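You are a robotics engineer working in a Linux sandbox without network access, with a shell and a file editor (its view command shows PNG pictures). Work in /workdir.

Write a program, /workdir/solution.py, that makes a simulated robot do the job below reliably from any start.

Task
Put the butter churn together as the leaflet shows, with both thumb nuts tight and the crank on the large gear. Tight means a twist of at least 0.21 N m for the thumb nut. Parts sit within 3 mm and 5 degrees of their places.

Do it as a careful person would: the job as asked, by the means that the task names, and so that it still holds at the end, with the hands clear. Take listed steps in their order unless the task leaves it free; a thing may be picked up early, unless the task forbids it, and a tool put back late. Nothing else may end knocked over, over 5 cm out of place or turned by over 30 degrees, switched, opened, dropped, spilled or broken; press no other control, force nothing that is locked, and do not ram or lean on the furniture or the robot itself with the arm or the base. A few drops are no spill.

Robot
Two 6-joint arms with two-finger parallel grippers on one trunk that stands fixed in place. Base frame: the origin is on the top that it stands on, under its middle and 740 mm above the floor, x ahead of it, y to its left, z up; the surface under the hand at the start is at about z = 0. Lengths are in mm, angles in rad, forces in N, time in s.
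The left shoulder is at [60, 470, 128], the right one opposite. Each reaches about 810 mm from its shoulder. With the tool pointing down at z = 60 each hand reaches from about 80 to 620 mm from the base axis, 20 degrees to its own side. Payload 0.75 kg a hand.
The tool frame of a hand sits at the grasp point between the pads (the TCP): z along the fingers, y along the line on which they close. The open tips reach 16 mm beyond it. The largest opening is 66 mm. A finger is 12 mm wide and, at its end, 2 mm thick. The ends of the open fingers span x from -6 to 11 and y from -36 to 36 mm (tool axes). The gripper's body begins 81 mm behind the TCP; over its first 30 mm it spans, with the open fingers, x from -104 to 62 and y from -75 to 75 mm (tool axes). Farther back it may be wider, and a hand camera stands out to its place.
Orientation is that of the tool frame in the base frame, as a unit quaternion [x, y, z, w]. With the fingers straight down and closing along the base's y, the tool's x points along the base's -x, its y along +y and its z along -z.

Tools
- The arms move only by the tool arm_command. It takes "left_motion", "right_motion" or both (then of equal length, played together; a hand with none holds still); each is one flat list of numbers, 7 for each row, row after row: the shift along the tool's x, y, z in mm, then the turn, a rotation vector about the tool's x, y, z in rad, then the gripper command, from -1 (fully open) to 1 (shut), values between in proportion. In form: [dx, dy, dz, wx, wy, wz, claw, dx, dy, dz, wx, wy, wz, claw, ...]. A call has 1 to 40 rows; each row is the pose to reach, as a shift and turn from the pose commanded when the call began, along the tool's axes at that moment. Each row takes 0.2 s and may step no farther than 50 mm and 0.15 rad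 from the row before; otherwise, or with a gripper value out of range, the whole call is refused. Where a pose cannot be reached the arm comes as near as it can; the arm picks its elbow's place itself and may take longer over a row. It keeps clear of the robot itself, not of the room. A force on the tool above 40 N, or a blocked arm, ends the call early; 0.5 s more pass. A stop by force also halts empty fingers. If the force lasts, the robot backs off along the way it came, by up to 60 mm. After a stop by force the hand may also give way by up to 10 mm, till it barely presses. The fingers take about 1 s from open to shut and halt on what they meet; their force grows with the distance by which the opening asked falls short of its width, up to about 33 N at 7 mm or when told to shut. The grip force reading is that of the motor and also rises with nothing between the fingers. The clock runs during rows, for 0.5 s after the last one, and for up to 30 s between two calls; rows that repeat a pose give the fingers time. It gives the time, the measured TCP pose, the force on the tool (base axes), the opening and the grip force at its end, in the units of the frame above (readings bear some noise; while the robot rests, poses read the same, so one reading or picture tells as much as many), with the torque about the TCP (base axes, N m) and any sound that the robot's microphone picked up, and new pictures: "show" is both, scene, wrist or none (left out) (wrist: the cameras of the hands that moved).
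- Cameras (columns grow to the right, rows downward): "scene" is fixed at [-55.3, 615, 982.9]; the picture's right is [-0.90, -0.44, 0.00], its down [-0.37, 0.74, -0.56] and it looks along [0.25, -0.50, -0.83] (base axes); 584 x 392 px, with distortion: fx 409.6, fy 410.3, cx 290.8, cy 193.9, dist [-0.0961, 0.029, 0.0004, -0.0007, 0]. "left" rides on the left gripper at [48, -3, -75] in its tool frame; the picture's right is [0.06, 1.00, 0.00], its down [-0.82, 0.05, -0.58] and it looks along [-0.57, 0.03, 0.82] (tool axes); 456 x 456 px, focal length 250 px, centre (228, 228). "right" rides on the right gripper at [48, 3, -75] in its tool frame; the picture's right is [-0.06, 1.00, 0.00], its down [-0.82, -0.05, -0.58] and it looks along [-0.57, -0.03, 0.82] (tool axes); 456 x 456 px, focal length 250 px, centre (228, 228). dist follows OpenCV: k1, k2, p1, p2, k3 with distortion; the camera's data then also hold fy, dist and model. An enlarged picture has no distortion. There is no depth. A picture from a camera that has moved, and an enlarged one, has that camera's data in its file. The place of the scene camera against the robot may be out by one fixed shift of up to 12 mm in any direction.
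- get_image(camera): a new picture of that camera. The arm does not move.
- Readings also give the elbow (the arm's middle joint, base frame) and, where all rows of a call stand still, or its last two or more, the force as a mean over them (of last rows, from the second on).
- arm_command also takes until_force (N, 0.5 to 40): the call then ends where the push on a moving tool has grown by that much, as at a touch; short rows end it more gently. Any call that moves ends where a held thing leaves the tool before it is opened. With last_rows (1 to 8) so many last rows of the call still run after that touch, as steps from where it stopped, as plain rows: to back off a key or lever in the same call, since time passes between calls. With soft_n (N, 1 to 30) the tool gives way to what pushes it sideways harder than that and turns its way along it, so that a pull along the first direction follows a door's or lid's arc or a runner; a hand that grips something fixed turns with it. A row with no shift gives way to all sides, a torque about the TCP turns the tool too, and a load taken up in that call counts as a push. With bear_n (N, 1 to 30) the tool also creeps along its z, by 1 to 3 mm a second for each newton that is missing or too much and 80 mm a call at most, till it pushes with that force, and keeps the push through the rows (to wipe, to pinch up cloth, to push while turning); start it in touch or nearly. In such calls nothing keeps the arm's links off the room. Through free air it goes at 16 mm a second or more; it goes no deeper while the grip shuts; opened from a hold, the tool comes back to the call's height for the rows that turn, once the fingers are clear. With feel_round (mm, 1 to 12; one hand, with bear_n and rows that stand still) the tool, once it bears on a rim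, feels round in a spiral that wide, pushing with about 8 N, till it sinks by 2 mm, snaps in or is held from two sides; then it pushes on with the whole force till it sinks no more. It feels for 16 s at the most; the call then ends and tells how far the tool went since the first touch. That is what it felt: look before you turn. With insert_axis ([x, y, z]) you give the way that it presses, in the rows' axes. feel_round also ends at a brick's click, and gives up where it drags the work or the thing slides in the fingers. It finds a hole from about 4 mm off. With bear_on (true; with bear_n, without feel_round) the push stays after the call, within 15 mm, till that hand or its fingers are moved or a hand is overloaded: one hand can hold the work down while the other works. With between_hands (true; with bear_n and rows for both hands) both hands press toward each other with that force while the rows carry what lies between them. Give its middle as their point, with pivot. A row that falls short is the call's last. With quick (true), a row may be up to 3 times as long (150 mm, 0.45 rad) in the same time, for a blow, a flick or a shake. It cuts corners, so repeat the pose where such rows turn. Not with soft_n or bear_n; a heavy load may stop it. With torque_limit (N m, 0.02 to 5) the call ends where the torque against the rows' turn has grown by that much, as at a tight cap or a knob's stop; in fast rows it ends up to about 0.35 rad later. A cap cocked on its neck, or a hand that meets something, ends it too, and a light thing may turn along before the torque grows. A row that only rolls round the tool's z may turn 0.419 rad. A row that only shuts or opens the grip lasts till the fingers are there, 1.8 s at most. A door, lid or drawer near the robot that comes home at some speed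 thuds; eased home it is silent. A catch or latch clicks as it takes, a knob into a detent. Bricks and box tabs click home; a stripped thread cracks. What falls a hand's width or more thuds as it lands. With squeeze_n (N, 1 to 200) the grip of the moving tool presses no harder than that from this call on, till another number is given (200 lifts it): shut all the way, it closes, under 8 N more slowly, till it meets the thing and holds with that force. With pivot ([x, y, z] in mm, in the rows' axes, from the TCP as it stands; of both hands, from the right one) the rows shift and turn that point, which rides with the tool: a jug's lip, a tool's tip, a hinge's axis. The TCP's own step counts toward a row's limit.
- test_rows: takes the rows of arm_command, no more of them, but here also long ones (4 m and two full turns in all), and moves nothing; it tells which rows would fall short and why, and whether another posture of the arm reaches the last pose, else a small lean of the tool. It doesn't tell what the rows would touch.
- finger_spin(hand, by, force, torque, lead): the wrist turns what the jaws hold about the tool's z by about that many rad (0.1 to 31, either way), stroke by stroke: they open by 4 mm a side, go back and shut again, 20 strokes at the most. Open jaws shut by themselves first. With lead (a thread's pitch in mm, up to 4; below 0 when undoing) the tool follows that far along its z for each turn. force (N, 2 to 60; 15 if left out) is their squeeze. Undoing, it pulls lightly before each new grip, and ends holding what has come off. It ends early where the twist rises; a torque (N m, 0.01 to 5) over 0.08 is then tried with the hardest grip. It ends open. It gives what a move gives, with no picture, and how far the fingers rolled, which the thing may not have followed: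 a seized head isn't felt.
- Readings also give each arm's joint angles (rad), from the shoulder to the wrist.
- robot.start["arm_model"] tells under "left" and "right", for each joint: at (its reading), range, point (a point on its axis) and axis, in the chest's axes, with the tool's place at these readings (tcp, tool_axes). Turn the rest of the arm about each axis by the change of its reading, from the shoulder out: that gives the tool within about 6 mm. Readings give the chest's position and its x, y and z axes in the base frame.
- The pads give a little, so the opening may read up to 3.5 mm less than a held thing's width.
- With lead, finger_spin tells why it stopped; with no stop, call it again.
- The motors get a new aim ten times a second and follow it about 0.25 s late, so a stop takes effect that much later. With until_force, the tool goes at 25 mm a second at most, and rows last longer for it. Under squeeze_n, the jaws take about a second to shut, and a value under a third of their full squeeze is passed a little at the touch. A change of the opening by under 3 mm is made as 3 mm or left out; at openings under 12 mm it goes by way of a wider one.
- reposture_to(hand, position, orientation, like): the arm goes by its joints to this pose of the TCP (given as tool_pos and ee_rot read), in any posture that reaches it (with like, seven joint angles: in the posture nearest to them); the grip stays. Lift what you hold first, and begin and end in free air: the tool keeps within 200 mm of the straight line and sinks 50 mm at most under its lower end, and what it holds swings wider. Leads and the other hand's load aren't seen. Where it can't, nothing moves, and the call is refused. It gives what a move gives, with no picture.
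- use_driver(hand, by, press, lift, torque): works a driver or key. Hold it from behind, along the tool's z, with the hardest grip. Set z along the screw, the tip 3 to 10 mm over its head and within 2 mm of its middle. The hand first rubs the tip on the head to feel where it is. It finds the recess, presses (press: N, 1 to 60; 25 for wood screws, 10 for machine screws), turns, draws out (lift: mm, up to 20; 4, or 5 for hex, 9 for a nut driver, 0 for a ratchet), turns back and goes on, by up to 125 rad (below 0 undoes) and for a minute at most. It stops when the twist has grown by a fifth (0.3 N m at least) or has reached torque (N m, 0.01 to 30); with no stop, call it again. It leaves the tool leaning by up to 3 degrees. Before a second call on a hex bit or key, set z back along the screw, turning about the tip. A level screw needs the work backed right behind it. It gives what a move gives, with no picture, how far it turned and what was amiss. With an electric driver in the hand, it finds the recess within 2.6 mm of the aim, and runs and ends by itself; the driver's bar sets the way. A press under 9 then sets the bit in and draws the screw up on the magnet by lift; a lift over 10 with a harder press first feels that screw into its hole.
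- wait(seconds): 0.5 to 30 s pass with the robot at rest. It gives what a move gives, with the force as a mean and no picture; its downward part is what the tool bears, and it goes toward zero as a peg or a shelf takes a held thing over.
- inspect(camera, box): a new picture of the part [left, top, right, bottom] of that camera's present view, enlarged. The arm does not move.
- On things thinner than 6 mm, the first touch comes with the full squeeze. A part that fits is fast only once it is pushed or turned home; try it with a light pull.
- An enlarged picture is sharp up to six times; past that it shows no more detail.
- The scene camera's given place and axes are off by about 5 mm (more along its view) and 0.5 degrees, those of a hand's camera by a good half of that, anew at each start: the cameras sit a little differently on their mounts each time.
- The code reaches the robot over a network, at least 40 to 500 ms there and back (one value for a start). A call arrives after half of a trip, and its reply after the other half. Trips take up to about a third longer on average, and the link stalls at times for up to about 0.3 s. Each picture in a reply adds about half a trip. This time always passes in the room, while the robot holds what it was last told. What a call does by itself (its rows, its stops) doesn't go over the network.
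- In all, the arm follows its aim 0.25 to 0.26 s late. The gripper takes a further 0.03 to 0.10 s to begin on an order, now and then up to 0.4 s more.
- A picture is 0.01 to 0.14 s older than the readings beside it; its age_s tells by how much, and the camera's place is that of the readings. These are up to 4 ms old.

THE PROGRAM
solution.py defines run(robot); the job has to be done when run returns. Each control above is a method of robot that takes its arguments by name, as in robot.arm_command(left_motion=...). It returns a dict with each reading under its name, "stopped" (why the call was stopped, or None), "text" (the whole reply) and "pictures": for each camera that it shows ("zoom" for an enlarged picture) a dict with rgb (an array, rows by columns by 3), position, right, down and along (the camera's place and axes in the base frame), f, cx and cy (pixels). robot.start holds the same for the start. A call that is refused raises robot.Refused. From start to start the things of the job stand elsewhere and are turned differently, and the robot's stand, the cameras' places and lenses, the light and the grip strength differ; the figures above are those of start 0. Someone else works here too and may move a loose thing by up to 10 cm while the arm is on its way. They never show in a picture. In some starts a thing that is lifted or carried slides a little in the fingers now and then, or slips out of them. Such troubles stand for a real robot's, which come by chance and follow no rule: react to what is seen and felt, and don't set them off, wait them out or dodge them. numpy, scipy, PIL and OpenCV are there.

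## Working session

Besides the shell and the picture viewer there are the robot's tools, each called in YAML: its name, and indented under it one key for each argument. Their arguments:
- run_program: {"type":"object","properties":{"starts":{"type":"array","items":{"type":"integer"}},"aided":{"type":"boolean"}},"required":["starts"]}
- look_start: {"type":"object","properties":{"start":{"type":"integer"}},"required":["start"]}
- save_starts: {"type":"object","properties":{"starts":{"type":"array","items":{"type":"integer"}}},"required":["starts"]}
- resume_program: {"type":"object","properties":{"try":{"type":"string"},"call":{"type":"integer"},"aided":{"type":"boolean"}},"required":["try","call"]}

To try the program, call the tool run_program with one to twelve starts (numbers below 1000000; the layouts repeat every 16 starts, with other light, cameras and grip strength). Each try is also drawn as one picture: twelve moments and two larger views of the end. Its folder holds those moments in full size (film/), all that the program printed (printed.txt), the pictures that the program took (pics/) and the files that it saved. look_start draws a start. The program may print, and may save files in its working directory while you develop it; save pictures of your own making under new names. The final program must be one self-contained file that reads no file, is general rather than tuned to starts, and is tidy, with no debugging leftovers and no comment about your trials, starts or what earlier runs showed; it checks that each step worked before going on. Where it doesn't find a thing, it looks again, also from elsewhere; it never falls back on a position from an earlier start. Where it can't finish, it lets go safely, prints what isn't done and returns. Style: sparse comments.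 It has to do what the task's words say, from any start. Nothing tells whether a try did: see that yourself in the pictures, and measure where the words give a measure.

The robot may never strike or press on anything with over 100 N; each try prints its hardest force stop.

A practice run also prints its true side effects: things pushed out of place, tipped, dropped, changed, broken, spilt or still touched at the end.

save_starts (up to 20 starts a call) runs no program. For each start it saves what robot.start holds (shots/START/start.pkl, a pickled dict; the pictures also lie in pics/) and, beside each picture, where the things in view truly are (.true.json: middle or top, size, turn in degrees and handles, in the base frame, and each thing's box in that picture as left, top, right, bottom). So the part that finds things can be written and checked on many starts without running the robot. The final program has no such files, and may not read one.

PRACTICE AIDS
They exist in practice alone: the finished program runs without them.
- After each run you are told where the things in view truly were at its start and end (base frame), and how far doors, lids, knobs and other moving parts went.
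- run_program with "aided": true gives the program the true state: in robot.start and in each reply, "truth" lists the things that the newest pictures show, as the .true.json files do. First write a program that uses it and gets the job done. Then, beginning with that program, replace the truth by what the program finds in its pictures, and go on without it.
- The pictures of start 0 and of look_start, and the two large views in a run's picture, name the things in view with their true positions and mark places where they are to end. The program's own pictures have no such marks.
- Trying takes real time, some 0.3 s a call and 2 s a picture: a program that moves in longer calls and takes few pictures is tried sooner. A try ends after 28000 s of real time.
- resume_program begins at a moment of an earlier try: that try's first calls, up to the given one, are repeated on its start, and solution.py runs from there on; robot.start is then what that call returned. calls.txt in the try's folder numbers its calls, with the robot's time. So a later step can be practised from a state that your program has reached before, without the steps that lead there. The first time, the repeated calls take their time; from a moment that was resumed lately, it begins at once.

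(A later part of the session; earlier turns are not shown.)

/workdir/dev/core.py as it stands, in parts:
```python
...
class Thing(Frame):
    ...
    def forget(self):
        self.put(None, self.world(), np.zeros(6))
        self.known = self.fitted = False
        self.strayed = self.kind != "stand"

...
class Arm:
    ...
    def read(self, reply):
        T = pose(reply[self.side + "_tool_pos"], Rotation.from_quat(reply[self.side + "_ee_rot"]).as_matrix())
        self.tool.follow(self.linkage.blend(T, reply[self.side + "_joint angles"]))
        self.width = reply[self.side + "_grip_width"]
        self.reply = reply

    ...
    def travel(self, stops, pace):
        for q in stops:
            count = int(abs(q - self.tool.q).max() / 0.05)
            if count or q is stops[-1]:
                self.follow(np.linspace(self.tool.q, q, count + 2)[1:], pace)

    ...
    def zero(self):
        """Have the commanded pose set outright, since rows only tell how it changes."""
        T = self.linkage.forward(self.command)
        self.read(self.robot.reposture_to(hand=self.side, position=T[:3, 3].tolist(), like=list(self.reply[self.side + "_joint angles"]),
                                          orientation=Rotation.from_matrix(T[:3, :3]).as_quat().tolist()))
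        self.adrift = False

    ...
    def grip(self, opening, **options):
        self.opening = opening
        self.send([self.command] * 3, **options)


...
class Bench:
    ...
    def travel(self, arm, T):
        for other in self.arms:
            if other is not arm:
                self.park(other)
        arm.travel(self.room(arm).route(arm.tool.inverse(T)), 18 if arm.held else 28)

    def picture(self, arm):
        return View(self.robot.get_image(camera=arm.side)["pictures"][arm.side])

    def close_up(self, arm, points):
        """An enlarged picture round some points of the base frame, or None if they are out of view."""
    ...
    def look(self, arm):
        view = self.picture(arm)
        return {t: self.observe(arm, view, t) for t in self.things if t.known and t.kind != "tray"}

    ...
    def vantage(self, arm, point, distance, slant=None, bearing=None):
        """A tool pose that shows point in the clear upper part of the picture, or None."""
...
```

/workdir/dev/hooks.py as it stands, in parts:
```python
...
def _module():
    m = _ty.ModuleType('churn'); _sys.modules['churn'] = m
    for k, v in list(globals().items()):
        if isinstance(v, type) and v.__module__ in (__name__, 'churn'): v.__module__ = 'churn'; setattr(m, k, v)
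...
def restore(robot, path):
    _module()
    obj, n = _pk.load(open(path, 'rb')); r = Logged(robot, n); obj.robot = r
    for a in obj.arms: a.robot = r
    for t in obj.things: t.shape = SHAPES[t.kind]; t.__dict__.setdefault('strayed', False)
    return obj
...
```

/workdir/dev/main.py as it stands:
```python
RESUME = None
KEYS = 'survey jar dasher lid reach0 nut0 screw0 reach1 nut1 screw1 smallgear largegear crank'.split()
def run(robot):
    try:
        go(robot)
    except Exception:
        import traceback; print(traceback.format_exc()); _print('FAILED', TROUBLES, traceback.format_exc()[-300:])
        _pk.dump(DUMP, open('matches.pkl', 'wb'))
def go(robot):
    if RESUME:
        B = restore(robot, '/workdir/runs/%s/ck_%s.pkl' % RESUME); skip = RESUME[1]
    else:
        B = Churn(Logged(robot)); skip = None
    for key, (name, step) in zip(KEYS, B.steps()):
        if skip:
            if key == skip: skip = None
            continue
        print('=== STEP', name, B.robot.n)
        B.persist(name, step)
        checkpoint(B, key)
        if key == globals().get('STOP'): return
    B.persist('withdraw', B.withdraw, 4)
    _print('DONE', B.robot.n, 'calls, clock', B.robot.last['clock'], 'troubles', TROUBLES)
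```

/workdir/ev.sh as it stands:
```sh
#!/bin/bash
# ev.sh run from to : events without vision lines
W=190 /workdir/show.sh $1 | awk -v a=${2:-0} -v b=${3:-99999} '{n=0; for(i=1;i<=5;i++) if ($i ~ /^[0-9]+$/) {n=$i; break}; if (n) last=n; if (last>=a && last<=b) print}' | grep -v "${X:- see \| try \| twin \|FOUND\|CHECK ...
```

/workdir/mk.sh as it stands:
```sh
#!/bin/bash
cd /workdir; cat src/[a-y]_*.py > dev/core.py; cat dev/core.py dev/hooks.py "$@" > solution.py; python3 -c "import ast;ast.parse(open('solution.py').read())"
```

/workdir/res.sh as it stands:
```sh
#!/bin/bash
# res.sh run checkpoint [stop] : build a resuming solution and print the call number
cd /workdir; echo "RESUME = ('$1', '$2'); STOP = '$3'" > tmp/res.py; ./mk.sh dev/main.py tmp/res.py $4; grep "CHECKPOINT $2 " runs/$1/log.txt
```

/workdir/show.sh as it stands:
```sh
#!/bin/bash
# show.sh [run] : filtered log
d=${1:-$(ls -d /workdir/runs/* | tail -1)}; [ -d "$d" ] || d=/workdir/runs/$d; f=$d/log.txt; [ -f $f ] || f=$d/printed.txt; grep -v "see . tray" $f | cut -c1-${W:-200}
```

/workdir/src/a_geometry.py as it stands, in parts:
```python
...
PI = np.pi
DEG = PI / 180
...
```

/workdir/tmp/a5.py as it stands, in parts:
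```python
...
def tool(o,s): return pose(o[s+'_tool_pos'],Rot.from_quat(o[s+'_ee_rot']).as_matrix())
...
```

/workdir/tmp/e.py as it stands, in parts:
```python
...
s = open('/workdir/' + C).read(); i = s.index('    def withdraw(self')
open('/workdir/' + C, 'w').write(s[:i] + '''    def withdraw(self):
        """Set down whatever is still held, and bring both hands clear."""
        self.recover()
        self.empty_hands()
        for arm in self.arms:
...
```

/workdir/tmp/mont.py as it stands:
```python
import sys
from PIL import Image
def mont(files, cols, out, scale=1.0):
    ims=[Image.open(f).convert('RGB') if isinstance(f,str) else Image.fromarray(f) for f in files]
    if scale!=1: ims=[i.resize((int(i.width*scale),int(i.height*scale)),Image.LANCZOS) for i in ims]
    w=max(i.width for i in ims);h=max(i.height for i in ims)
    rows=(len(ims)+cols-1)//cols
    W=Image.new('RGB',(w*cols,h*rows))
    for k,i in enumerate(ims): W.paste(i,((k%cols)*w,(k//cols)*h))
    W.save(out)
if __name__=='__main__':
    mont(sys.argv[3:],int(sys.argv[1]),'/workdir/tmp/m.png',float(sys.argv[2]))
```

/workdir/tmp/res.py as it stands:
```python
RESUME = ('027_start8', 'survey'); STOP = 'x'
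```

run_program:
  starts: [9,10,11,12,13,14,15]

```text
start 9: the program ran to its end; ended at 995 s after 528 calls; force stops 0; side effects: none; picture: runs/030_start9/film.png
truly, at the start (base frame, mm): churn stand middle [358.0, 29.0, 82.0], turned 40.0 degrees; churn jar middle [427.0, 288.0, 64.0], turned -91.0 degrees; churn dasher middle [407.0, 419.0, 77.0], turned -148.0 degrees; churn lid middle [430.0, -340.0, 22.0], turned -90.0 degrees; small gear middle [338.0, -325.0, 14.0], turned -90.0 degrees; large gear middle [278.0, -257.0, 22.0], turned 103.0 degrees; churn crank middle [196.0, -346.0, 22.0], turned -73.0 degrees; thumb nut middle [342.0, 319.0, 12.0], turned -111.0 degrees; thumb nut middle [338.0, -390.0, 12.0], turned -174.0 degrees; grey prep tray middle [368.0, -340.0, 6.0], turned -90.0 degrees; churn leaflet middle [613.0, -20.0, 133.0], turned -90.0 degrees; teal prep tray middle [373.0, 344.0, 6.0], turned -91.0 degrees; napkin middle [326.0, -634.0, 18.0], its own corners [[304.0, -635.0, 1.0], [259.0, -707.0, 1.0], [353.0, -636.0, 1.0], [361.0, -510.0, 3.0]], 23% lying open
truly, at the end (base frame, mm): churn stand middle [357.0, 33.0, 82.0], turned 43.0 degrees; churn jar middle [357.0, 32.0, 76.0], turned -112.0 degrees; churn dasher middle [358.0, 33.0, 95.0], turned 133.0 degrees; churn lid middle [358.0, 34.0, 148.0], turned -137.0 degrees; small gear middle [358.0, 34.0, 158.0], turned -137.0 degrees; large gear middle [385.0, 4.0, 166.0], turned 150.0 degrees; churn crank middle [398.0, 27.0, 191.0], turned 60.0 degrees; thumb nut middle [419.0, 91.0, 155.0], turned 150.0 degrees; thumb nut middle [295.0, -25.0, 155.0], turned -156.0 degrees; napkin middle [326.0, -634.0, 18.0], its own corners [[304.0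, -635.0, 1.0], [259.0, -707.0, 1.0], [353.0, -636.0, 1.0], [361.0, -510.0, 3.0]], 23% lying open; teal prep tray middle [373.0, 344.0, 6.0], turned -91.0 degrees; grey prep tray middle [368.0, -340.0, 6.0], turned -90.0 degrees
DONE 528 calls, clock 995.2 troubles []

start 10: the program ran to its end; ended at 930 s after 597 calls; force stops 0; side effects: none; picture: runs/030_start10/film.png
truly, at the start (base frame, mm): churn stand middle [416.0, -23.0, 82.0], turned 97.0 degrees; churn jar middle [423.0, 295.0, 64.0], turned -90.0 degrees; churn dasher middle [292.0, 358.0, 77.0], turned -19.0 degrees; churn lid middle [432.0, -292.0, 22.0], turned -89.0 degrees; small gear middle [339.0, -278.0, 14.0], turned -89.0 degrees; large gear middle [298.0, -219.0, 22.0], turned -89.0 degrees; churn crank middle [185.0, -251.0, 22.0], turned 100.0 degrees; thumb nut middle [473.0, 403.0, 12.0], turned 160.0 degrees; thumb nut middle [345.0, -358.0, 12.0], turned 91.0 degrees; grey prep tray middle [370.0, -293.0, 6.0], turned -89.0 degrees; teal prep tray middle [368.0, 350.0, 6.0], turned -90.0 degrees; napkin middle [326.0, -584.0, 18.0], its own corners [[304.0, -585.0, 1.0], [259.0, -657.0, 1.0], [353.0, -586.0, 1.0], [361.0, -460.0, 3.0]], 23% lying open
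truly, at the end (base frame, mm): churn stand middle [409.0, -20.0, 82.0], turned 98.0 degrees; churn jar middle [410.0, -21.0, 76.0], turned -141.0 degrees; churn dasher middle [408.0, -20.0, 95.0], turned -127.0 degrees; churn lid middle [409.0, -20.0, 148.0], turned -82.0 degrees; small gear middle [408.0, -20.0, 158.0], turned -37.0 degrees; large gear middle [450.0, -14.0, 166.0], turned -13.0 degrees; churn crank middle [444.0, -40.0, 191.0], turned -103.0 degrees; thumb nut middle [397.0, 64.0, 155.0], turned 35.0 degrees; thumb nut middle [421.0, -105.0, 155.0], turned 93.0 degrees; napkin middle [326.0, -584.0, 18.0], its own corners [[304.0, -585.0, 1.0], [259.0, -657.0, 1.0], [353.0, -586.0, 1.0], [361.0, -460.0, 3.0]], 23% lying open; teal prep tray middle [368.0, 350.0, 6.0], turned -90.0 degrees; grey prep tray middle [370.0, -292.0, 6.0], turned -89.0 degrees
DONE 597 calls, clock 930.4 troubles []

start 11: the program ran to its end; ended at 1131 s after 605 calls; force stops 0; side effects: none; picture: runs/030_start11/film.png
truly, at the start (base frame, mm): churn stand middle [415.0, -13.0, 82.0], turned 87.0 degrees; churn jar middle [407.0, 275.0, 64.0], turned -77.0 degrees; churn dasher middle [256.0, 375.0, 77.0], turned -179.0 degrees; churn lid middle [432.0, -349.0, 22.0], turned -92.0 degrees; small gear middle [337.0, -344.0, 14.0], turned 125.0 degrees; large gear middle [302.0, -270.0, 22.0], turned -92.0 degrees; churn crank middle [106.0, -318.0, 22.0], turned 127.0 degrees; thumb nut middle [393.0, 357.0, 12.0], turned -145.0 degrees; thumb nut middle [343.0, -412.0, 12.0], turned 88.0 degrees; grey prep tray middle [370.0, -347.0, 6.0], turned -92.0 degrees; teal prep tray middle [341.0, 316.0, 6.0], turned -77.0 degrees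; napkin middle [326.0, -634.0, 18.0], its own corners [[304.0, -635.0, 1.0], [258.0, -707.0, 1.0], [353.0, -636.0, 1.0], [361.0, -510.0, 3.0]], 23% lying open; churn leaflet middle [614.0, 29.0, 133.0], turned -89.0 degrees
truly, at the end (base frame, mm): churn stand middle [412.0, -15.0, 82.0], turned 85.0 degrees; churn jar middle [412.0, -15.0, 76.0], turned -152.0 degrees; churn dasher middle [412.0, -17.0, 95.0], turned 52.0 degrees; churn lid middle [412.0, -16.0, 148.0], turned -96.0 degrees; small gear middle [412.0, -17.0, 158.0], turned -132.0 degrees; large gear middle [452.0, -20.0, 166.0], turned -152.0 degrees; churn crank middle [429.0, -32.0, 191.0], turned -152.0 degrees; thumb nut middle [420.0, 69.0, 155.0], turned -143.0 degrees; thumb nut middle [404.0, -100.0, 155.0], turned 75.0 degrees; napkin middle [326.0, -634.0, 18.0], its own corners [[304.0, -635.0, 1.0], [258.0, -707.0, 1.0], [353.0, -636.0, 1.0], [361.0, -510.0, 3.0]], 23% lying open; grey prep tray middle [370.0, -347.0, 6.0], turned -92.0 degrees; teal prep tray middle [341.0, 316.0, 6.0], turned -77.0 degrees
DONE 605 calls, clock 1131.3 troubles []

start 12: the program ran to its end; ended at 1386 s after 723 calls; force stops 0; side effects: none; picture: runs/030_start12/film.png
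truly, at the start (base frame, mm): churn stand middle [344.0, 41.0, 82.0], turned -53.0 degrees; churn jar middle [426.0, 279.0, 64.0], turned -86.0 degrees; churn dasher middle [295.0, 329.0, 77.0], turned -30.0 degrees; churn lid middle [427.0, -305.0, 22.0], turned -94.0 degrees; small gear middle [337.0, -313.0, 14.0], turned -92.0 degrees; large gear middle [303.0, -239.0, 22.0], turned -124.0 degrees; churn crank middle [195.0, -327.0, 22.0], turned -25.0 degrees; thumb nut middle [336.0, -363.0, 12.0], turned 86.0 degrees; grey prep tray middle [366.0, -300.0, 6.0], turned -94.0 degrees; churn leaflet middle [613.0, 30.0, 133.0], turned -90.0 degrees; teal prep tray middle [367.0, 329.0, 6.0], turned -86.0 degrees; napkin middle [326.0, -584.0, 18.0], its own corners [[304.0, -585.0, 1.0], [258.0, -657.0, 1.0], [353.0, -586.0, 1.0], [361.0, -460.0, 3.0]], 23% lying open
truly, at the end (base frame, mm): churn stand middle [334.0, 20.0, 82.0], turned -64.0 degrees; churn jar middle [335.0, 19.0, 76.0], turned -121.0 degrees; churn dasher middle [335.0, 20.0, 95.0], turned -65.0 degrees; churn lid middle [335.0, 20.0, 148.0], turned -64.0 degrees; small gear middle [335.0, 20.0, 158.0], turned -64.0 degrees; large gear middle [372.0, 38.0, 166.0], turned 172.0 degrees; churn crank middle [369.0, 12.0, 191.0], turned -98.0 degrees; thumb nut middle [298.0, 97.0, 155.0], turned 110.0 degrees; thumb nut middle [371.0, -57.0, 155.0], turned 51.0 degrees; napkin middle [326.0, -584.0, 18.0], its own corners [[304.0, -585.0, 1.0], [258.0, -657.0, 1.0], [353.0, -586.0, 1.0], [361.0, -460.0, 3.0]], 23% lying open; teal prep tray middle [367.0, 329.0, 6.0], turned -86.0 degrees; grey prep tray middle [366.0, -300.0, 6.0], turned -94.0 degrees
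DONE 723 calls, clock 1385.7 troubles ['the lid is not where it was', 'the lid cannot reach its place in this grip', 'the left arm was stopped: stopped in row 5 (left hand): the ', 'the left arm was stopped: stopped in row 5 (left hand): the ', 'the right arm was stopped: stopped in row 6 (right hand): th']

start 13: the program ran to its end; ended at 497 s after 228 calls; force stops 0; side effects: none; picture: runs/030_start13/film.png
truly, at the start (base frame, mm): churn stand middle [296.0, -18.0, 82.0], turned -146.0 degrees; churn jar middle [247.0, 202.0, 64.0], turned 77.0 degrees; churn dasher middle [302.0, 348.0, 77.0], turned -57.0 degrees; churn lid middle [374.0, -319.0, 22.0], turned -88.0 degrees; small gear middle [282.0, -307.0, 14.0], turned -88.0 degrees; large gear middle [240.0, -248.0, 22.0], turned -88.0 degrees; churn crank middle [229.0, -374.0, 26.0], turned -88.0 degrees; thumb nut middle [401.0, 263.0, 12.0], turned 70.0 degrees; thumb nut middle [287.0, -406.0, 12.0], turned -143.0 degrees; grey prep tray middle [312.0, -321.0, 6.0], turned -88.0 degrees; churn leaflet middle [563.0, -44.0, 133.0], turned -93.0 degrees; teal prep tray middle [307.0, 266.0, 6.0], turned -89.0 degrees; napkin middle [276.0, -634.0, 18.0], its own corners [[254.0, -635.0, 1.0], [208.0, -707.0, 1.0], [303.0, -636.0, 1.0], [311.0, -510.0, 3.0]], 23% lying open
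truly, at the end (base frame, mm): churn stand middle [296.0, -18.0, 82.0], turned -146.0 degrees; churn jar middle [413.0, 158.0, 61.0], turned 52.0 degrees; churn dasher middle [302.0, 348.0, 77.0], turned -57.0 degrees; churn lid middle [374.0, -319.0, 22.0], turned -88.0 degrees; small gear middle [282.0, -307.0, 14.0], turned -88.0 degrees; large gear middle [240.0, -248.0, 22.0], turned -88.0 degrees; churn crank middle [229.0, -374.0, 26.0], turned -88.0 degrees; thumb nut middle [401.0, 263.0, 12.0], turned 70.0 degrees; thumb nut middle [287.0, -406.0, 12.0], turned -143.0 degrees; napkin middle [276.0, -634.0, 18.0], its own corners [[254.0, -635.0, 1.0], [208.0, -707.0, 1.0], [303.0, -636.0, 1.0], [311.0, -510.0, 3.0]], 23% lying open; teal prep tray middle [307.0, 266.0, 6.0], turned -89.0 degrees; grey prep tray middle [312.0, -321.0, 6.0], turned -88.0 degrees
FAILED ['the left arm was stopped: stopped in row 8 (left hand): the '] , line 1699, in fit
    self.find_missing()
    ~~~~~~~~~~~~~~~~~^^
  File "solution.py", line 1287, in find_missing
    self.locate(thing)
    ~~~~~~~~~~~^^^^^^^
  File "solution.py", line 1282, in locate
    raise Halt("the %s is not to be seen" % thing.kind)
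churn.Halt: the jar is not to be seen

start 14: the program ran to its end; ended at 1047 s after 577 calls; force stops 0; side effects: none; picture: runs/030_start14/film.png
truly, at the start (base frame, mm): churn stand middle [340.0, 73.0, 82.0], turned -145.0 degrees; churn jar middle [384.0, 331.0, 64.0], turned -100.0 degrees; churn dasher middle [390.0, 458.0, 77.0], turned 178.0 degrees; churn lid middle [430.0, -240.0, 22.0], turned -90.0 degrees; small gear middle [338.0, -225.0, 14.0], turned -90.0 degrees; large gear middle [298.0, -165.0, 22.0], turned -90.0 degrees; churn crank middle [167.0, -242.0, 22.0], turned -48.0 degrees; thumb nut middle [290.0, 367.0, 12.0], turned -19.0 degrees; thumb nut middle [337.0, -288.0, 12.0], turned 9.0 degrees; grey prep tray middle [368.0, -240.0, 6.0], turned -90.0 degrees; churn leaflet middle [603.0, 141.0, 133.0], turned -90.0 degrees; teal prep tray middle [340.0, 394.0, 6.0], turned -100.0 degrees; napkin middle [326.0, -534.0, 18.0], its own corners [[304.0, -535.0, 1.0], [259.0, -607.0, 1.0], [353.0, -536.0, 1.0], [361.0, -410.0, 3.0]], 23% lying open
truly, at the end (base frame, mm): churn stand middle [334.0, 78.0, 82.0], turned -146.0 degrees; churn jar middle [335.0, 79.0, 76.0], turned -127.0 degrees; churn dasher middle [334.0, 79.0, 95.0], turned 123.0 degrees; churn lid middle [334.0, 79.0, 148.0], turned -146.0 degrees; small gear middle [334.0, 79.0, 158.0], turned 123.0 degrees; large gear middle [357.0, 46.0, 166.0], turned -15.0 degrees; churn crank middle [364.0, 71.0, 192.0], turned 75.0 degrees; thumb nut middle [405.0, 125.0, 155.0], turned 3.0 degrees; thumb nut middle [263.0, 31.0, 155.0], turned 2.0 degrees; napkin middle [326.0, -534.0, 18.0], its own corners [[304.0, -535.0, 1.0],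 [259.0, -607.0, 1.0], [353.0, -536.0, 1.0], [361.0, -410.0, 3.0]], 23% lying open; teal prep tray middle [340.0, 395.0, 6.0], turned -100.0 degrees; grey prep tray middle [368.0, -240.0, 6.0], turned -90.0 degrees
DONE 577 calls, clock 1047.2 troubles []

start 15: the program ran to its end; ended at 954 s after 610 calls; force stops 0; side effects: none; picture: runs/030_start15/film.png
truly, at the start (base frame, mm): churn stand middle [333.0, -42.0, 82.0], turned -3.0 degrees; churn jar middle [395.0, 276.0, 64.0], turned -100.0 degrees; churn dasher middle [289.0, 366.0, 77.0], turned -29.0 degrees; churn lid middle [430.0, -340.0, 22.0], turned -90.0 degrees; small gear middle [338.0, -325.0, 14.0], turned -90.0 degrees; large gear middle [298.0, -265.0, 22.0], turned -90.0 degrees; churn crank middle [166.0, -324.0, 22.0], turned -83.0 degrees; thumb nut middle [394.0, 382.0, 12.0], turned -170.0 degrees; thumb nut middle [343.0, -405.0, 12.0], turned 90.0 degrees; teal prep tray middle [351.0, 340.0, 6.0], turned -100.0 degrees; grey prep tray middle [368.0, -340.0, 6.0], turned -90.0 degrees
truly, at the end (base frame, mm): churn stand middle [330.0, -63.0, 82.0], turned -11.0 degrees; churn jar middle [330.0, -63.0, 76.0], turned 167.0 degrees; churn dasher middle [331.0, -64.0, 95.0], turned -71.0 degrees; churn lid middle [331.0, -63.0, 148.0], turned 168.0 degrees; small gear middle [331.0, -63.0, 158.0], turned -71.0 degrees; large gear middle [322.0, -103.0, 166.0], turned -91.0 degrees; churn crank middle [323.0, -77.0, 191.0], turned 89.0 degrees; thumb nut middle [247.0, -46.0, 155.0], turned 106.0 degrees; thumb nut middle [414.0, -80.0, 155.0], turned -14.0 degrees; napkin middle [326.0, -634.0, 18.0], its own corners [[304.0, -635.0, 1.0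], [259.0, -707.0, 1.0], [353.0, -636.0, 1.0], [361.0, -510.0, 3.0]], 23% lying open; teal prep tray middle [351.0, 340.0, 6.0], turned -100.0 degrees; grey prep tray middle [368.0, -340.0, 6.0], turned -90.0 degrees
DONE 610 calls, clock 953.7 troubles []
```

```bash
cd /workdir && X=' see \| try \| twin \|CHECKP' C=220 ./ev.sh 030_start13 30 140 | head -60
```

```text
    35 examine lid f735 n446 q0.62 (373.1 -322.8 3.7 | -0.0 -0.1 yaw 64.1)
    36 examine nut f1499 n139 q0.21 (502.0 -179.9 1.5 | 0.2 -0.1 yaw 12.8)
    37 examine large gear f1499 n355 q0.72 (238.2 -252.0 10.9 | -1.1 0.2 yaw 91.6)
  37 FOUND large gear (238.7 -250.7 4.2 | -0.9 -0.0 yaw 91.6)
    38 examine crank f1499 n283 q0.53 (502.1 77.6 3.5 | 1.9 -0.6 yaw -109.0)
    39 examine crank f1407 n339 q0.37 (366.2 -233.3 -3.6 | 0.5 0.3 yaw -88.3)
    43 examine lid f730 n522 q0.99 (370.9 -322.9 3.7 | 0.2 -0.3 yaw -88.4)
  43 FOUND lid (370.8 -322.8 3.1 | 0.1 -0.3 yaw -88.5)
    44 examine nut f1499 n130 q0.95 (282.8 -409.2 5.8 | -0.7 -0.2 yaw 6.7)
  44 FOUND nut (282.7 -409.2 3.0 | -0.2 -0.1 yaw 6.7)
    45 examine small gear f1499 n283 q0.87 (278.5 -309.1 -0.9 | -0.2 -0.2 yaw -88.3)
  45 FOUND small gear (278.3 -309.8 2.1 | -0.1 -0.1 yaw -88.3)
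    46 examine crank f1390 n308 q0.88 (224.8 -377.0 4.5 | 1.5 -0.8 yaw -88.6)
  46 FOUND crank (224.8 -377.0 3.2 | 1.0 -0.6 yaw -88.5)
    47 examine tray f425 n358 q0.97 (309.8 -322.7 -7.3 | -0.4 -0.2 yaw 1.5)
  47 FOUND tray (309.6 -323.8 -0.0 | -0.0 0.0 yaw 1.5)
=== STEP put the jar in the stand 47
  [plan] 47 left jar cost 2.4 lean 0 yaw -69
  [plan] 47 right jar cost 10.7 lean 36 yaw 89
  [seize] 61 w 4.7 gf 33.3 off [ 0.33 -0.23  0.94  0.13  0.2  -0.33]
  [gauge] 63 True w 4.7 in hand (47.1 15.9 111.3 | 0.9 0.0 yaw -67.1)
  !! STOP 64 stopped in row 8 (left hand): the held thing left the tool; the commanded pose is now the measured one
  >> 64 arm_command stopped in row 8 (left hand): the held thing left the tool; the commanded pose is now the measured one
  ## TROUBLE the left arm was stopped: stopped in row 8 (left hand): the held thing left the tool; the commanded pose is now the measured one
Could not yet put the jar in the stand: the left arm was stopped: stopped in row 8 (left hand): the held thing left the tool; the commanded pose is now the measured one
```

View /workdir/runs/030_start13/film.png

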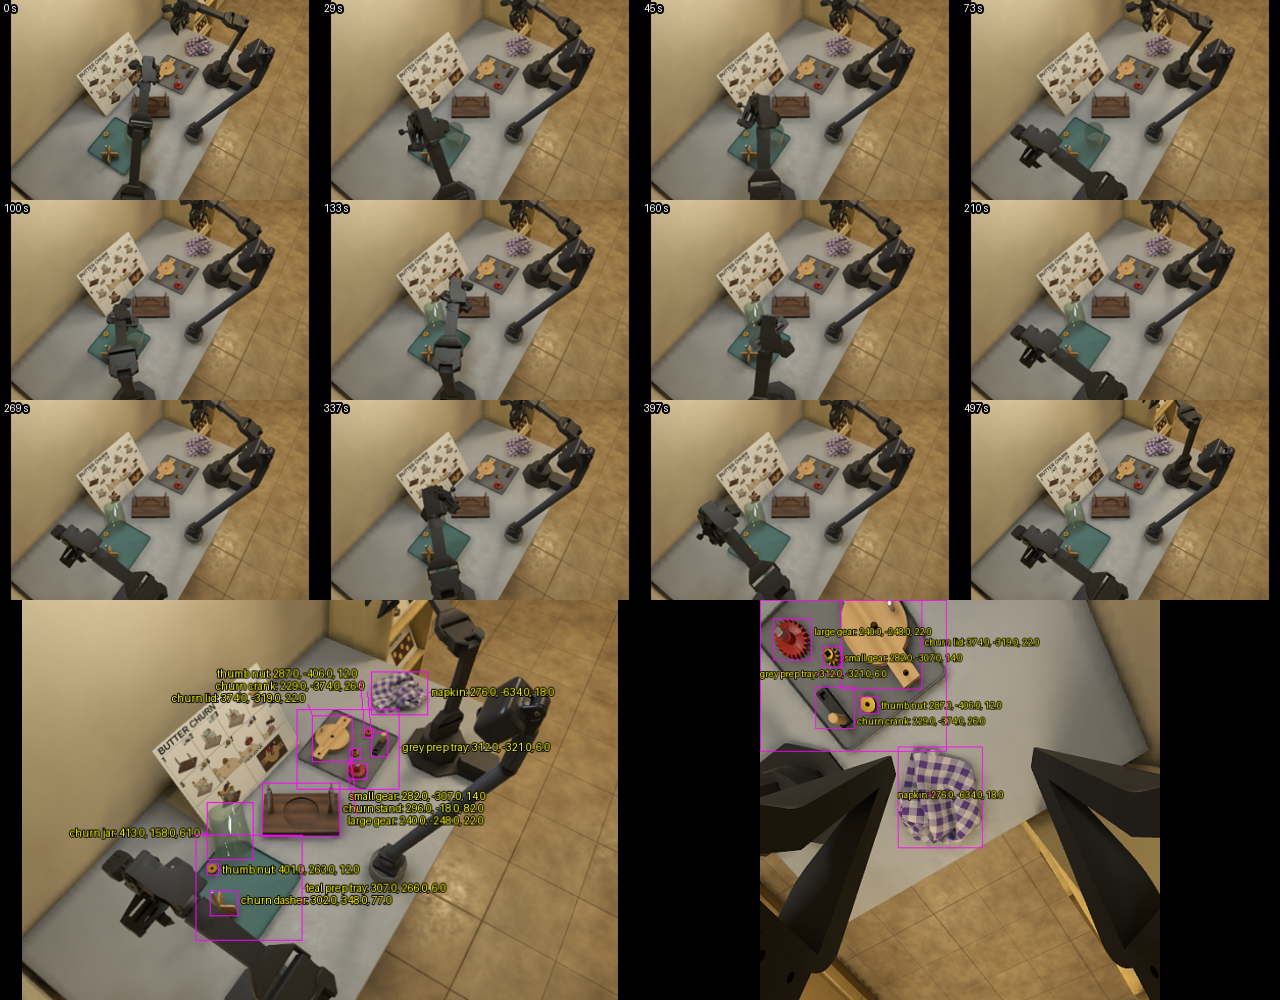

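```bash
cd /workdir && ls runs/030_start13/ | head -80 | tr '\n' ' '; ls runs/030_start13/pics | tr '\n' ' ' | cut -c1-1500; sed -n 60,75p runs/030_start13/calls.txt | cut -c1-200
```

```text
calls.txt ck_survey.pkl film film.png log.txt matches.pkl ov0011.jpg ov0012.jpg ov0013.jpg ov0014.jpg ov0017.jpg ov0018.jpg ov0019.jpg ov0020.jpg ov0021.jpg ov0024.jpg ov0027.jpg ov0028.jpg ov0029.jpg ov0034.jpg ov0035.jpg ov0036.jpg ov0037.jpg ov0038.jpg ov0039.jpg ov0042.jpg ov0043.jpg ov0044.jpg ov0045.jpg ov0046.jpg ov0047.jpg ov0053.jpg ov0054.jpg ov0057.jpg ov0063.jpg ov0070.jpg ov0073.jpg ov0076.jpg ov0079.jpg ov0082.jpg ov0088.jpg ov0091.jpg ov0097.jpg ov0100.jpg ov0103.jpg ov0106.jpg ov0111.jpg ov0114.jpg ov0117.jpg ov0120.jpg ov0125.jpg ov0128.jpg ov0133.jpg ov0136.jpg ov0139.jpg ov0142.jpg ov0147.jpg ov0150.jpg ov0153.jpg ov0156.jpg ov0161.jpg ov0164.jpg ov0175.jpg ov0178.jpg ov0183.jpg ov0186.jpg ov0189.jpg ov0192.jpg ov0197.jpg ov0200.jpg ov0203.jpg ov0206.jpg ov0211.jpg ov0214.jpg ov0217.jpg ov0220.jpg ov0225.jpg ov0228.jpg pics printed.txt 000_left.json 000_left.png 000_right.json 000_right.png 000_scene.json 000_scene.png 013_left.json 013_left.png 014_zoom.json 014_zoom.png 015_zoom.json 015_zoom.png 016_zoom.json 016_zoom.png 017_zoom.json 017_zoom.png 021_left.json 021_left.png 022_zoom.json 022_zoom.png 023_zoom.json 023_zoom.png 024_zoom.json 024_zoom.png 025_zoom.json 025_zoom.png 030_left.json 030_left.png 033_left.json 033_left.png 035_zoom.json 035_zoom.png 036_zoom.json 036_zoom.png 043_right.json 043_right.png 044_zoom.json 044_zoom.png 045_zoom.json 045_zoom.png 046_zoom.json 046_zoom.png 047_zoom.json 047_zoom.png 048_zoom.json 048_zoom.png 052_right.json 052_right.png 053_zoom.json 053_zoom.png 055_zoom.json 055_zoom.png 056_zoom.json 056_zoom.png 057_zoom.json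 057_zoom.png 058_zoom.json 058_zoom.png 066_left.json 066_left.png 067_zoom.json 067_zoom.png 071_zoom.json 071_zoom.png 078_zoom.json 078_zoom.png 087_left.json 087_left.png 091_left.json 091_left.png 095_left.json 095_left.png 099_left.json 099_left.png 102_left.json 102_left.png 106_left.json 106_left.png 110_left.json 110_left.png 113_left.json 113_left.png 120_right.json 120_right.png 124_right.json 124_right.png 128_right.json 128_right.png 131_right.json 131_right.png 137_left.json 137_left.png 141_left.json 141_left.png 144_left.json 144_left.png 148_left.json 148_left.png 154_right.json 154_right.png 157_right.json 157_right.png 163_left.json 163_left.png 166_left.json 166_left.png 170_left.json 170_left.png 173_left.json 173_left
60 98.3 s arm_command
61 100.0 s arm_command
62 102.1 s arm_command
63 102.3 s inspect
64 106.0 s arm_command
65 106.9 s arm_command
66 108.4 s arm_command
67 110.6 s arm_command
68 112.6 s arm_command
69 113.7 s arm_command
70 113.9 s get_image
71 122.3 s arm_command
72 123.8 s arm_command
73 124.1 s get_image
74 133.4 s arm_command
75 134.9 s arm_command
```

```bash
cd /workdir && python3 tmp/mont.py 4 0.8 runs/030_start13/pics/{087,091,095,099,102,106,110,113}_left.png; X=' see \| try \| twin \|CHECKP\|examine\|FOUND\|\[plan\|dip\|scrub\|>> ' C=200 ./ev.sh 030_start12 0 999 | head -90
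```

```text
=== STEP find the parts 0
=== STEP put the jar in the stand 42
  [seize] 61 w 4.1 gf 31.3 off [-0.12  0.11  0.54 -0.09  0.13 -0.47]
  [gauge] 63 True w 4.1 in hand (22.6 44.2 110.8 | 0.5 0.0 yaw -21.9)
  [gauge] 66 True w 4.1 in hand (22.6 44.1 110.2 | 0.7 0.3 yaw -21.9)
  [approach] 71 (-2.1 -0.6 11.0 | 0.7 -0.1 yaw 44.8) want yaw 45
  [lower] 78 (1.1 0.6 -0.1 | -0.0 0.0 yaw 45.0)
  [sits] 82 jar True (1.2 0.4 -0.5 | -0.0 -0.2 yaw 44.9)
=== STEP put the dasher in the jar 82
  [seize] 98 w 10.7 gf 31.6 off [-0.3   0.41 -0.13  0.06  0.1   0.03]
  [gauge] 100 True w 10.7 in hand (-1.2 0.2 120.2 | -12.2 0.2 yaw -0.3)
  [gauge] 104 True w 10.7 in hand (-1.4 0.2 120.3 | -12.4 0.2 yaw -0.3)
  [approach] 109 (-0.5 0.9 117.8 | 0.0 -0.1 yaw 0.1) want yaw 0
  [lower] 119 (1.2 -0.3 -0.9 | 0.0 0.0 yaw 0.0)
  [sits] 123 dasher True (1.1 0.4 -1.5 | 0.3 -0.2 yaw 0.3)
=== STEP put the lid on 123
  ## TROUBLE the lid is not where it was
Could not yet put the lid on: the lid is not where it was
  [seize] 147 w 35.5 gf 30.5 off [ 0.2   1.31  0.42 -0.2   0.15 -0.31]
  [gauge] 149 True w 35.5 in hand (71.5 -0.1 24.5 | 23.1 0.3 yaw -178.8)
  ## TROUBLE the lid cannot reach its place in this grip
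Could not yet put the lid on: the lid cannot reach its place in this grip
  [gauge] 154 True w 35.5 in hand (71.1 -0.1 24.7 | 23.1 0.3 yaw -178.8)
  [approach] 158 (0.1 -0.2 17.2 | -0.4 -0.1 yaw -75.1) want yaw 285
  [lower] 162 (0.7 1.5 1.6 | 0.0 -0.6 yaw -75.2)
  [seize] 183 w 35.5 gf 31.2 off [ 0.9   0.13  0.57 -0.04  0.13  0.13]
  [gauge] 185 True w 35.5 in hand (-64.4 -0.1 22.4 | 0.2 -0.0 yaw -0.2)
  !! STOP 186 stopped in row 5 (left hand): the held thing left the tool; the commanded pose is now the measured one
  ## TROUBLE the left arm was stopped: stopped in row 5 (left hand): the held thing left the tool; the commanded pose is now the measured one
Could not yet put the lid on: the left arm was stopped: stopped in row 5 (left hand): the held thing left the tool; the commanded pose is now the measured one
  [seize] 209 w 35.5 gf 31.5 off [-128.55   -0.36    1.23   -0.38   -0.11  178.96]
  [gauge] 211 True w 35.5 in hand (-64.4 -0.0 21.9 | 0.3 -0.0 yaw 0.3)
  !! STOP 212 stopped in row 5 (left hand): the held thing left the tool; the commanded pose is now the measured one
  ## TROUBLE the left arm was stopped: stopped in row 5 (left hand): the held thing left the tool; the commanded pose is now the measured one
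Could not yet put the lid on: the left arm was stopped: stopped in row 5 (left hand): the held thing left the tool; the commanded pose is now the measured one
  [seize] 236 w 35.5 gf 30.9 off [-0.19 -0.25 -0.1   0.1  -0.07  0.05]
  [gauge] 238 True w 35.5 in hand (-66.8 -0.0 24.5 | -11.9 0.2 yaw -0.3)
  [gauge] 242 True w 35.5 in hand (-66.9 -0.0 24.4 | -12.0 0.0 yaw -0.4)
  [approach] 247 (1.9 -0.1 40.9 | 0.1 -0.1 yaw -0.2) want yaw 0
  [lower] 256 (0.3 0.6 -0.3 | -0.1 0.0 yaw 0.2)
  [sits] 260 lid True (0.1 0.5 -0.3 | -0.1 -0.1 yaw 0.2)
=== STEP reach the first stud 260
  [seize] 274 w 7.0 gf 31.2 off [-0.83  0.39 -0.85 -0.04  0.21 -0.21]
  [seize] 292 w 7.0 gf 31.2 off [-0.38  0.11 -1.46 -0.05 -0.07 -0.07]
  [seize] 308 w 7.0 gf 31.2 off [ 0.75  0.02  2.65 -0.03  0.31  0.16]
=== STEP put on the first thumb nut 313
  [seize] 324 w 25.2 gf 30.9 off [ 1.08 -0.85  0.13  0.02  0.32 -0.41]
  [gauge] 326 True w 25.2 in hand (-1.6 -4.2 20.5 | -3.5 -11.1 yaw 73.4)
  [gauge] 330 True w 25.2 in hand (-1.6 -4.3 20.6 | -3.4 -11.0 yaw 73.0)
  [approach] 335 (0.5 0.3 14.0 | -0.2 0.4 yaw 45.0) want yaw 45
  [lower] 344 (-0.5 0.4 -0.3 | 0.2 -0.5 yaw 44.7)
  [sits] 348 nut True (-0.3 0.5 -0.1 | 0.2 -0.6 yaw 45.3)
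=== STEP tighten the first thumb nut 348
  !! STOP 428 stopped in row 23 (right hand): the torque grew by the amount asked; the commanded pose is now the measured one
  [tighten] 445 peak 0.35 w 25.2
=== STEP reach the second stud 448
=== STEP put on the second thumb nut 448
  [seize] 465 w 25.2 gf 31.4 off [ 0.59 -0.39 -0.03 -0.1   0.02  0.17]
  [gauge] 467 True w 25.2 in hand (-0.2 1.4 20.0 | 0.1 -0.5 yaw -79.1)
  [gauge] 471 True w 25.2 in hand (-0.6 3.5 22.9 | -1.3 8.0 yaw -80.7)
  [approach] 477 (-1.1 0.5 13.5 | 0.4 -0.1 yaw 90.1) want yaw 90
  [lower] 483 (-0.3 -0.1 -0.3 | -0.7 -0.1 yaw 90.2)
  [sits] 487 nut True (-0.4 -0.1 -0.2 | -0.7 -0.2 yaw 90.8)
=== STEP tighten the second thumb nut 487
  !! STOP 574 stopped in row 8 (left hand): the torque grew by the amount asked; the commanded pose is now the measured one
  [tighten] 588 peak 0.36 w 25.2
=== STEP put on the small gear 591
  [seize] 604 w 13.3 gf 30.7 off [ 0.69 -0.08  0.55  0.06  0.02 -0.34]
  [gauge] 606 True w 13.3 in hand (0.2 2.6 29.4 | -0.1 11.6 yaw -90.2)
  [gauge] 610 True w 13.3 in hand (0.2 2.7 29.5 | -0.1 11.4 yaw -90.5)
  [approach] 614 (0.4 -0.2 24.5 | -0.2 -0.3 yaw 179.9) want yaw 180
  [lower] 619 (0.2 1.0 0.6 | 0.4 0.4 yaw 179.3)
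  [sits] 623 small gear True (0.0 0.8 0.3 | -0.2 -0.2 yaw -179.9)
=== STEP put on the large gear 623
  [seize] 636 w 18.9 gf 31.0 off [-0.25 -0.06 -0.77  0.23  0.06  0.28]
  [gauge] 638 True w 18.9 in hand (-2.2 -3.7 29.4 | -11.2 -19.1 yaw 59.5)
  [gauge] 642 True w 18.9 in hand (-2.1 -4.1 32.4 | -10.9 -20.9 yaw 61.9)
  [approach] 649 (0.8 0.9 21.4 | -0.3 0.1 yaw 57.1) want yaw 417
  [lower] 661 (0.0 0.6 0.8 | 0.3 -0.7 yaw 57.0)
  [sits] 665 large gear True (0.1 0.6 0.5 | 0.1 -0.8 yaw 57.1)
=== STEP put on the crank 665
  [seize] 679 w 21.1 gf 30.8 off [ 0.25 -0.71  0.99  0.14  0.13  0.07]
  !! STOP 680 stopped in row 6 (right hand): the held thing left the tool; the commanded pose is now the measured one
  ## TROUBLE the right arm was stopped: stopped in row 6 (right hand): the held thing left the tool; the commanded pose is now the measured one
Could not yet put on the crank: the right arm was stopped: stopped in row 6 (right hand): the held thing left the tool; the commanded pose is now the measured one
  [seize] 700 w 20.7 gf 31.3 off [ 0.38  0.33 -0.06  0.08  0.36  0.26]
  [gauge] 702 True w 20.7 in hand (-3.7 0.1 18.1 | 23.4 -0.1 yaw -0.5)
  [gauge] 706 True w 20.7 in hand (-4.0 0.2 18.5 | 24.1 -0.2 yaw -0.8)
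  [approach] 711 (-0.3 -0.5 17.1 | 0.4 0.3 yaw -90.2) want yaw 270
  [lower] 714 (-0.2 0.2 -0.4 | -0.0 0.0 yaw -90.0)
```

View /workdir/tmp/m.png

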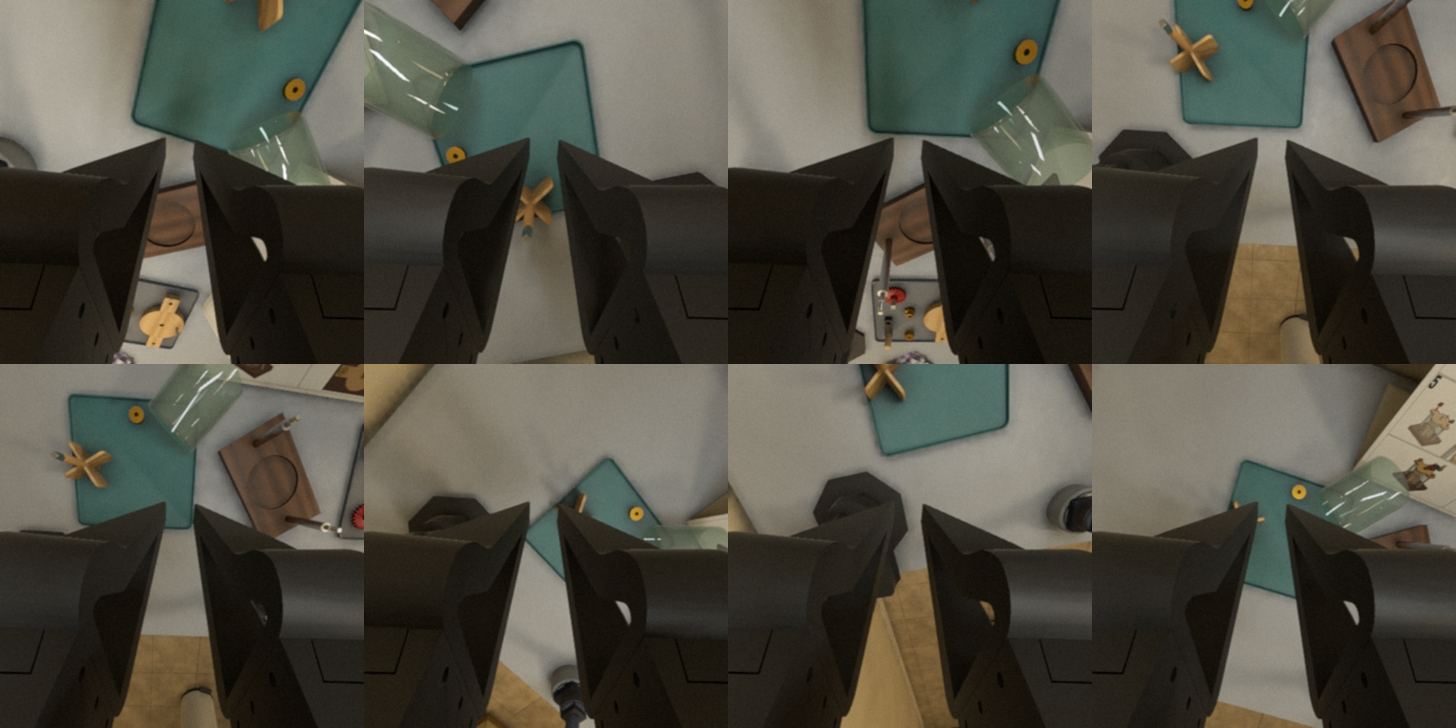

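```bash
cd /workdir && cat > tmp/lj.py <<'EOF'
def rejoin(B):
    for arm in B.arms:
        arm.read(B.robot.start); arm.command = arm.tool.q; arm.opening = arm.width; arm.zero()
def run(robot):
    B = restore(robot, '/workdir/runs/%s/ck_%s.pkl' % RESUME); rejoin(B)
    B.jar.forget(); arm = B.arms[0]; arm.grip(66)
    c = np.array([413, 158, 55.])
    for k, (d, sl, be) in enumerate([(330, -15, None), (330, -15, PI/2), (330, -15, -PI/2), (300, 20, 0), (300, 20, -PI/4), (300, 30, -PI/2), (450, -15, 0)]):
        T = B.vantage(arm, c, d, sl * DEG, be)
        if T is None: continue
        B.travel(arm, T); B.look(arm)
        v = B.picture(arm); z = B.close_up(arm, c + 75 * np.vstack([np.eye(3), -np.eye(3)]))
        _module(); _pk.dump((B, [(x.rgb, x.f, x.centre) for x in (v, z)]), open('lj%d.pkl' % k, 'wb'))
        cv2.imwrite('lj%d.png' % k, z.rgb[..., ::-1])
EOF
./res.sh 030_start13 survey x tmp/lj.py
```

```text
== CHECKPOINT survey call 47
```

resume_program:
  try: "030_start13"
  call: 69

```text
start 13: the program ran to its end; ended at 164 s after 38 calls; force stops 0; side effects: none; picture: runs/031_start13/film.png
truly, at the start (base frame, mm): churn stand middle [296.0, -18.0, 82.0], turned -146.0 degrees; churn jar middle [247.0, 202.0, 64.0], turned 77.0 degrees; churn dasher middle [302.0, 348.0, 77.0], turned -57.0 degrees; churn lid middle [374.0, -319.0, 22.0], turned -88.0 degrees; small gear middle [282.0, -307.0, 14.0], turned -88.0 degrees; large gear middle [240.0, -248.0, 22.0], turned -88.0 degrees; churn crank middle [229.0, -374.0, 26.0], turned -88.0 degrees; thumb nut middle [401.0, 263.0, 12.0], turned 70.0 degrees; thumb nut middle [287.0, -406.0, 12.0], turned -143.0 degrees; grey prep tray middle [312.0, -321.0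, 6.0], turned -88.0 degrees; churn leaflet middle [563.0, -44.0, 133.0], turned -93.0 degrees; teal prep tray middle [307.0, 266.0, 6.0], turned -89.0 degrees; napkin middle [276.0, -634.0, 18.0], its own corners [[254.0, -635.0, 1.0], [208.0, -707.0, 1.0], [303.0, -636.0, 1.0], [311.0, -510.0, 3.0]], 23% lying open
truly, at the end (base frame, mm): churn stand middle [296.0, -18.0, 82.0], turned -146.0 degrees; churn jar middle [413.0, 158.0, 61.0], turned 52.0 degrees; churn dasher middle [302.0, 348.0, 77.0], turned -57.0 degrees; churn lid middle [374.0, -319.0, 22.0], turned -88.0 degrees; small gear middle [282.0, -307.0, 14.0], turned -88.0 degrees; large gear middle [240.0, -248.0, 22.0], turned -88.0 degrees; churn crank middle [229.0, -374.0, 26.0], turned -88.0 degrees; thumb nut middle [401.0, 263.0, 12.0], turned 70.0 degrees; thumb nut middle [287.0, -406.0, 12.0], turned -143.0 degrees; napkin middle [276.0, -634.0, 18.0], its own corners [[254.0, -635.0, 1.0], [208.0, -707.0, 1.0], [303.0, -636.0, 1.0], [311.0, -510.0, 3.0]], 23% lying open; grey prep tray middle [312.0, -321.0, 6.0], turned -88.0 degrees; teal prep tray middle [307.0, 266.0, 6.0], turned -89.0 degrees
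```

```bash
cd /workdir && python3 tmp/mont.py 3 1.0 runs/031_start13/lj[0-5].png
```

```text
(no output)
```

View /workdir/tmp/m.png

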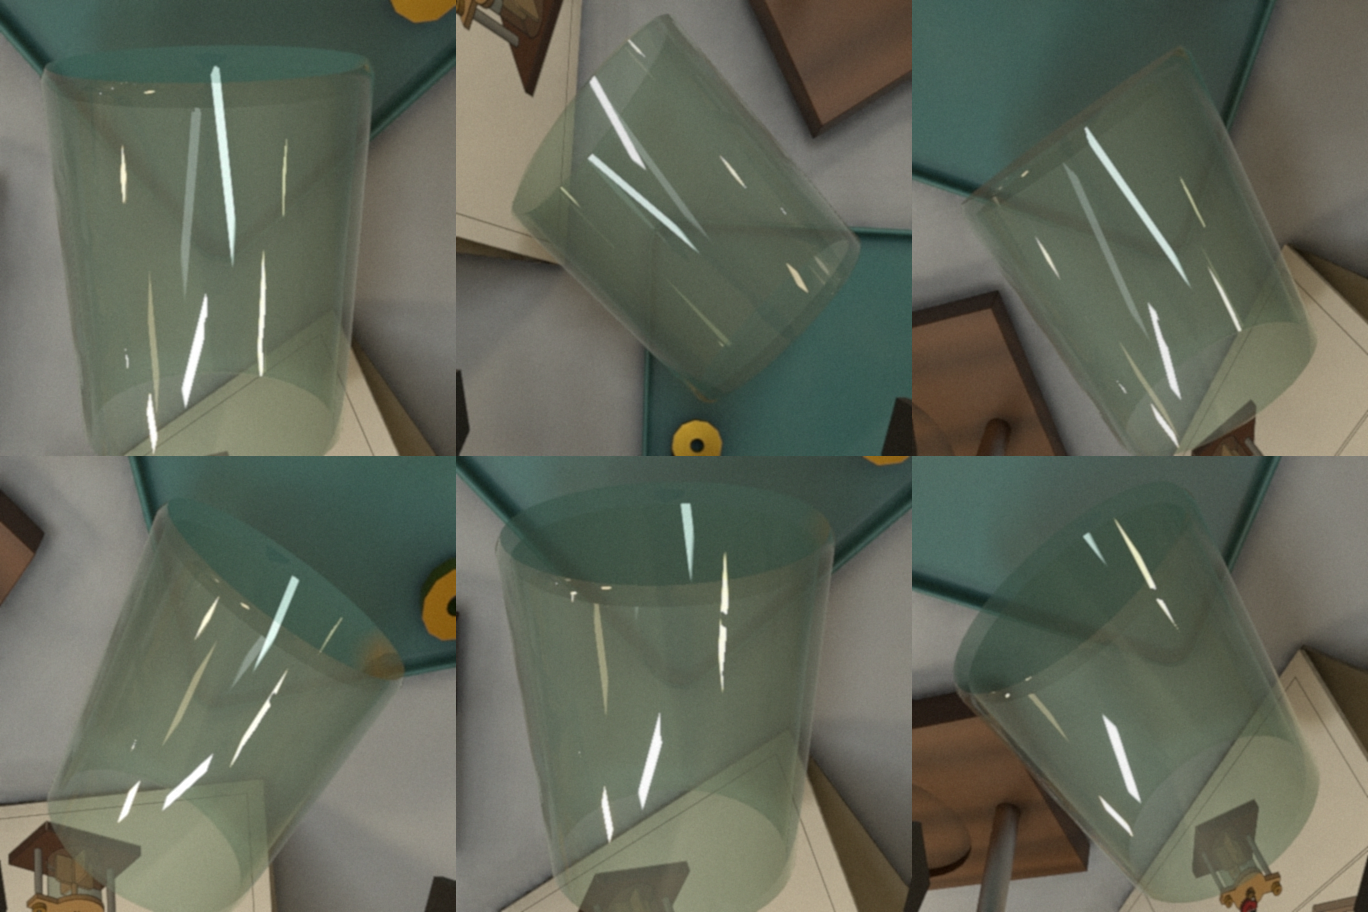

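```bash
cd /workdir && python3 tmp/mont.py 3 1.0 runs/030_start13/pics/{014,015,016,067,071,078}_zoom.png
```

```text
(no output)
```

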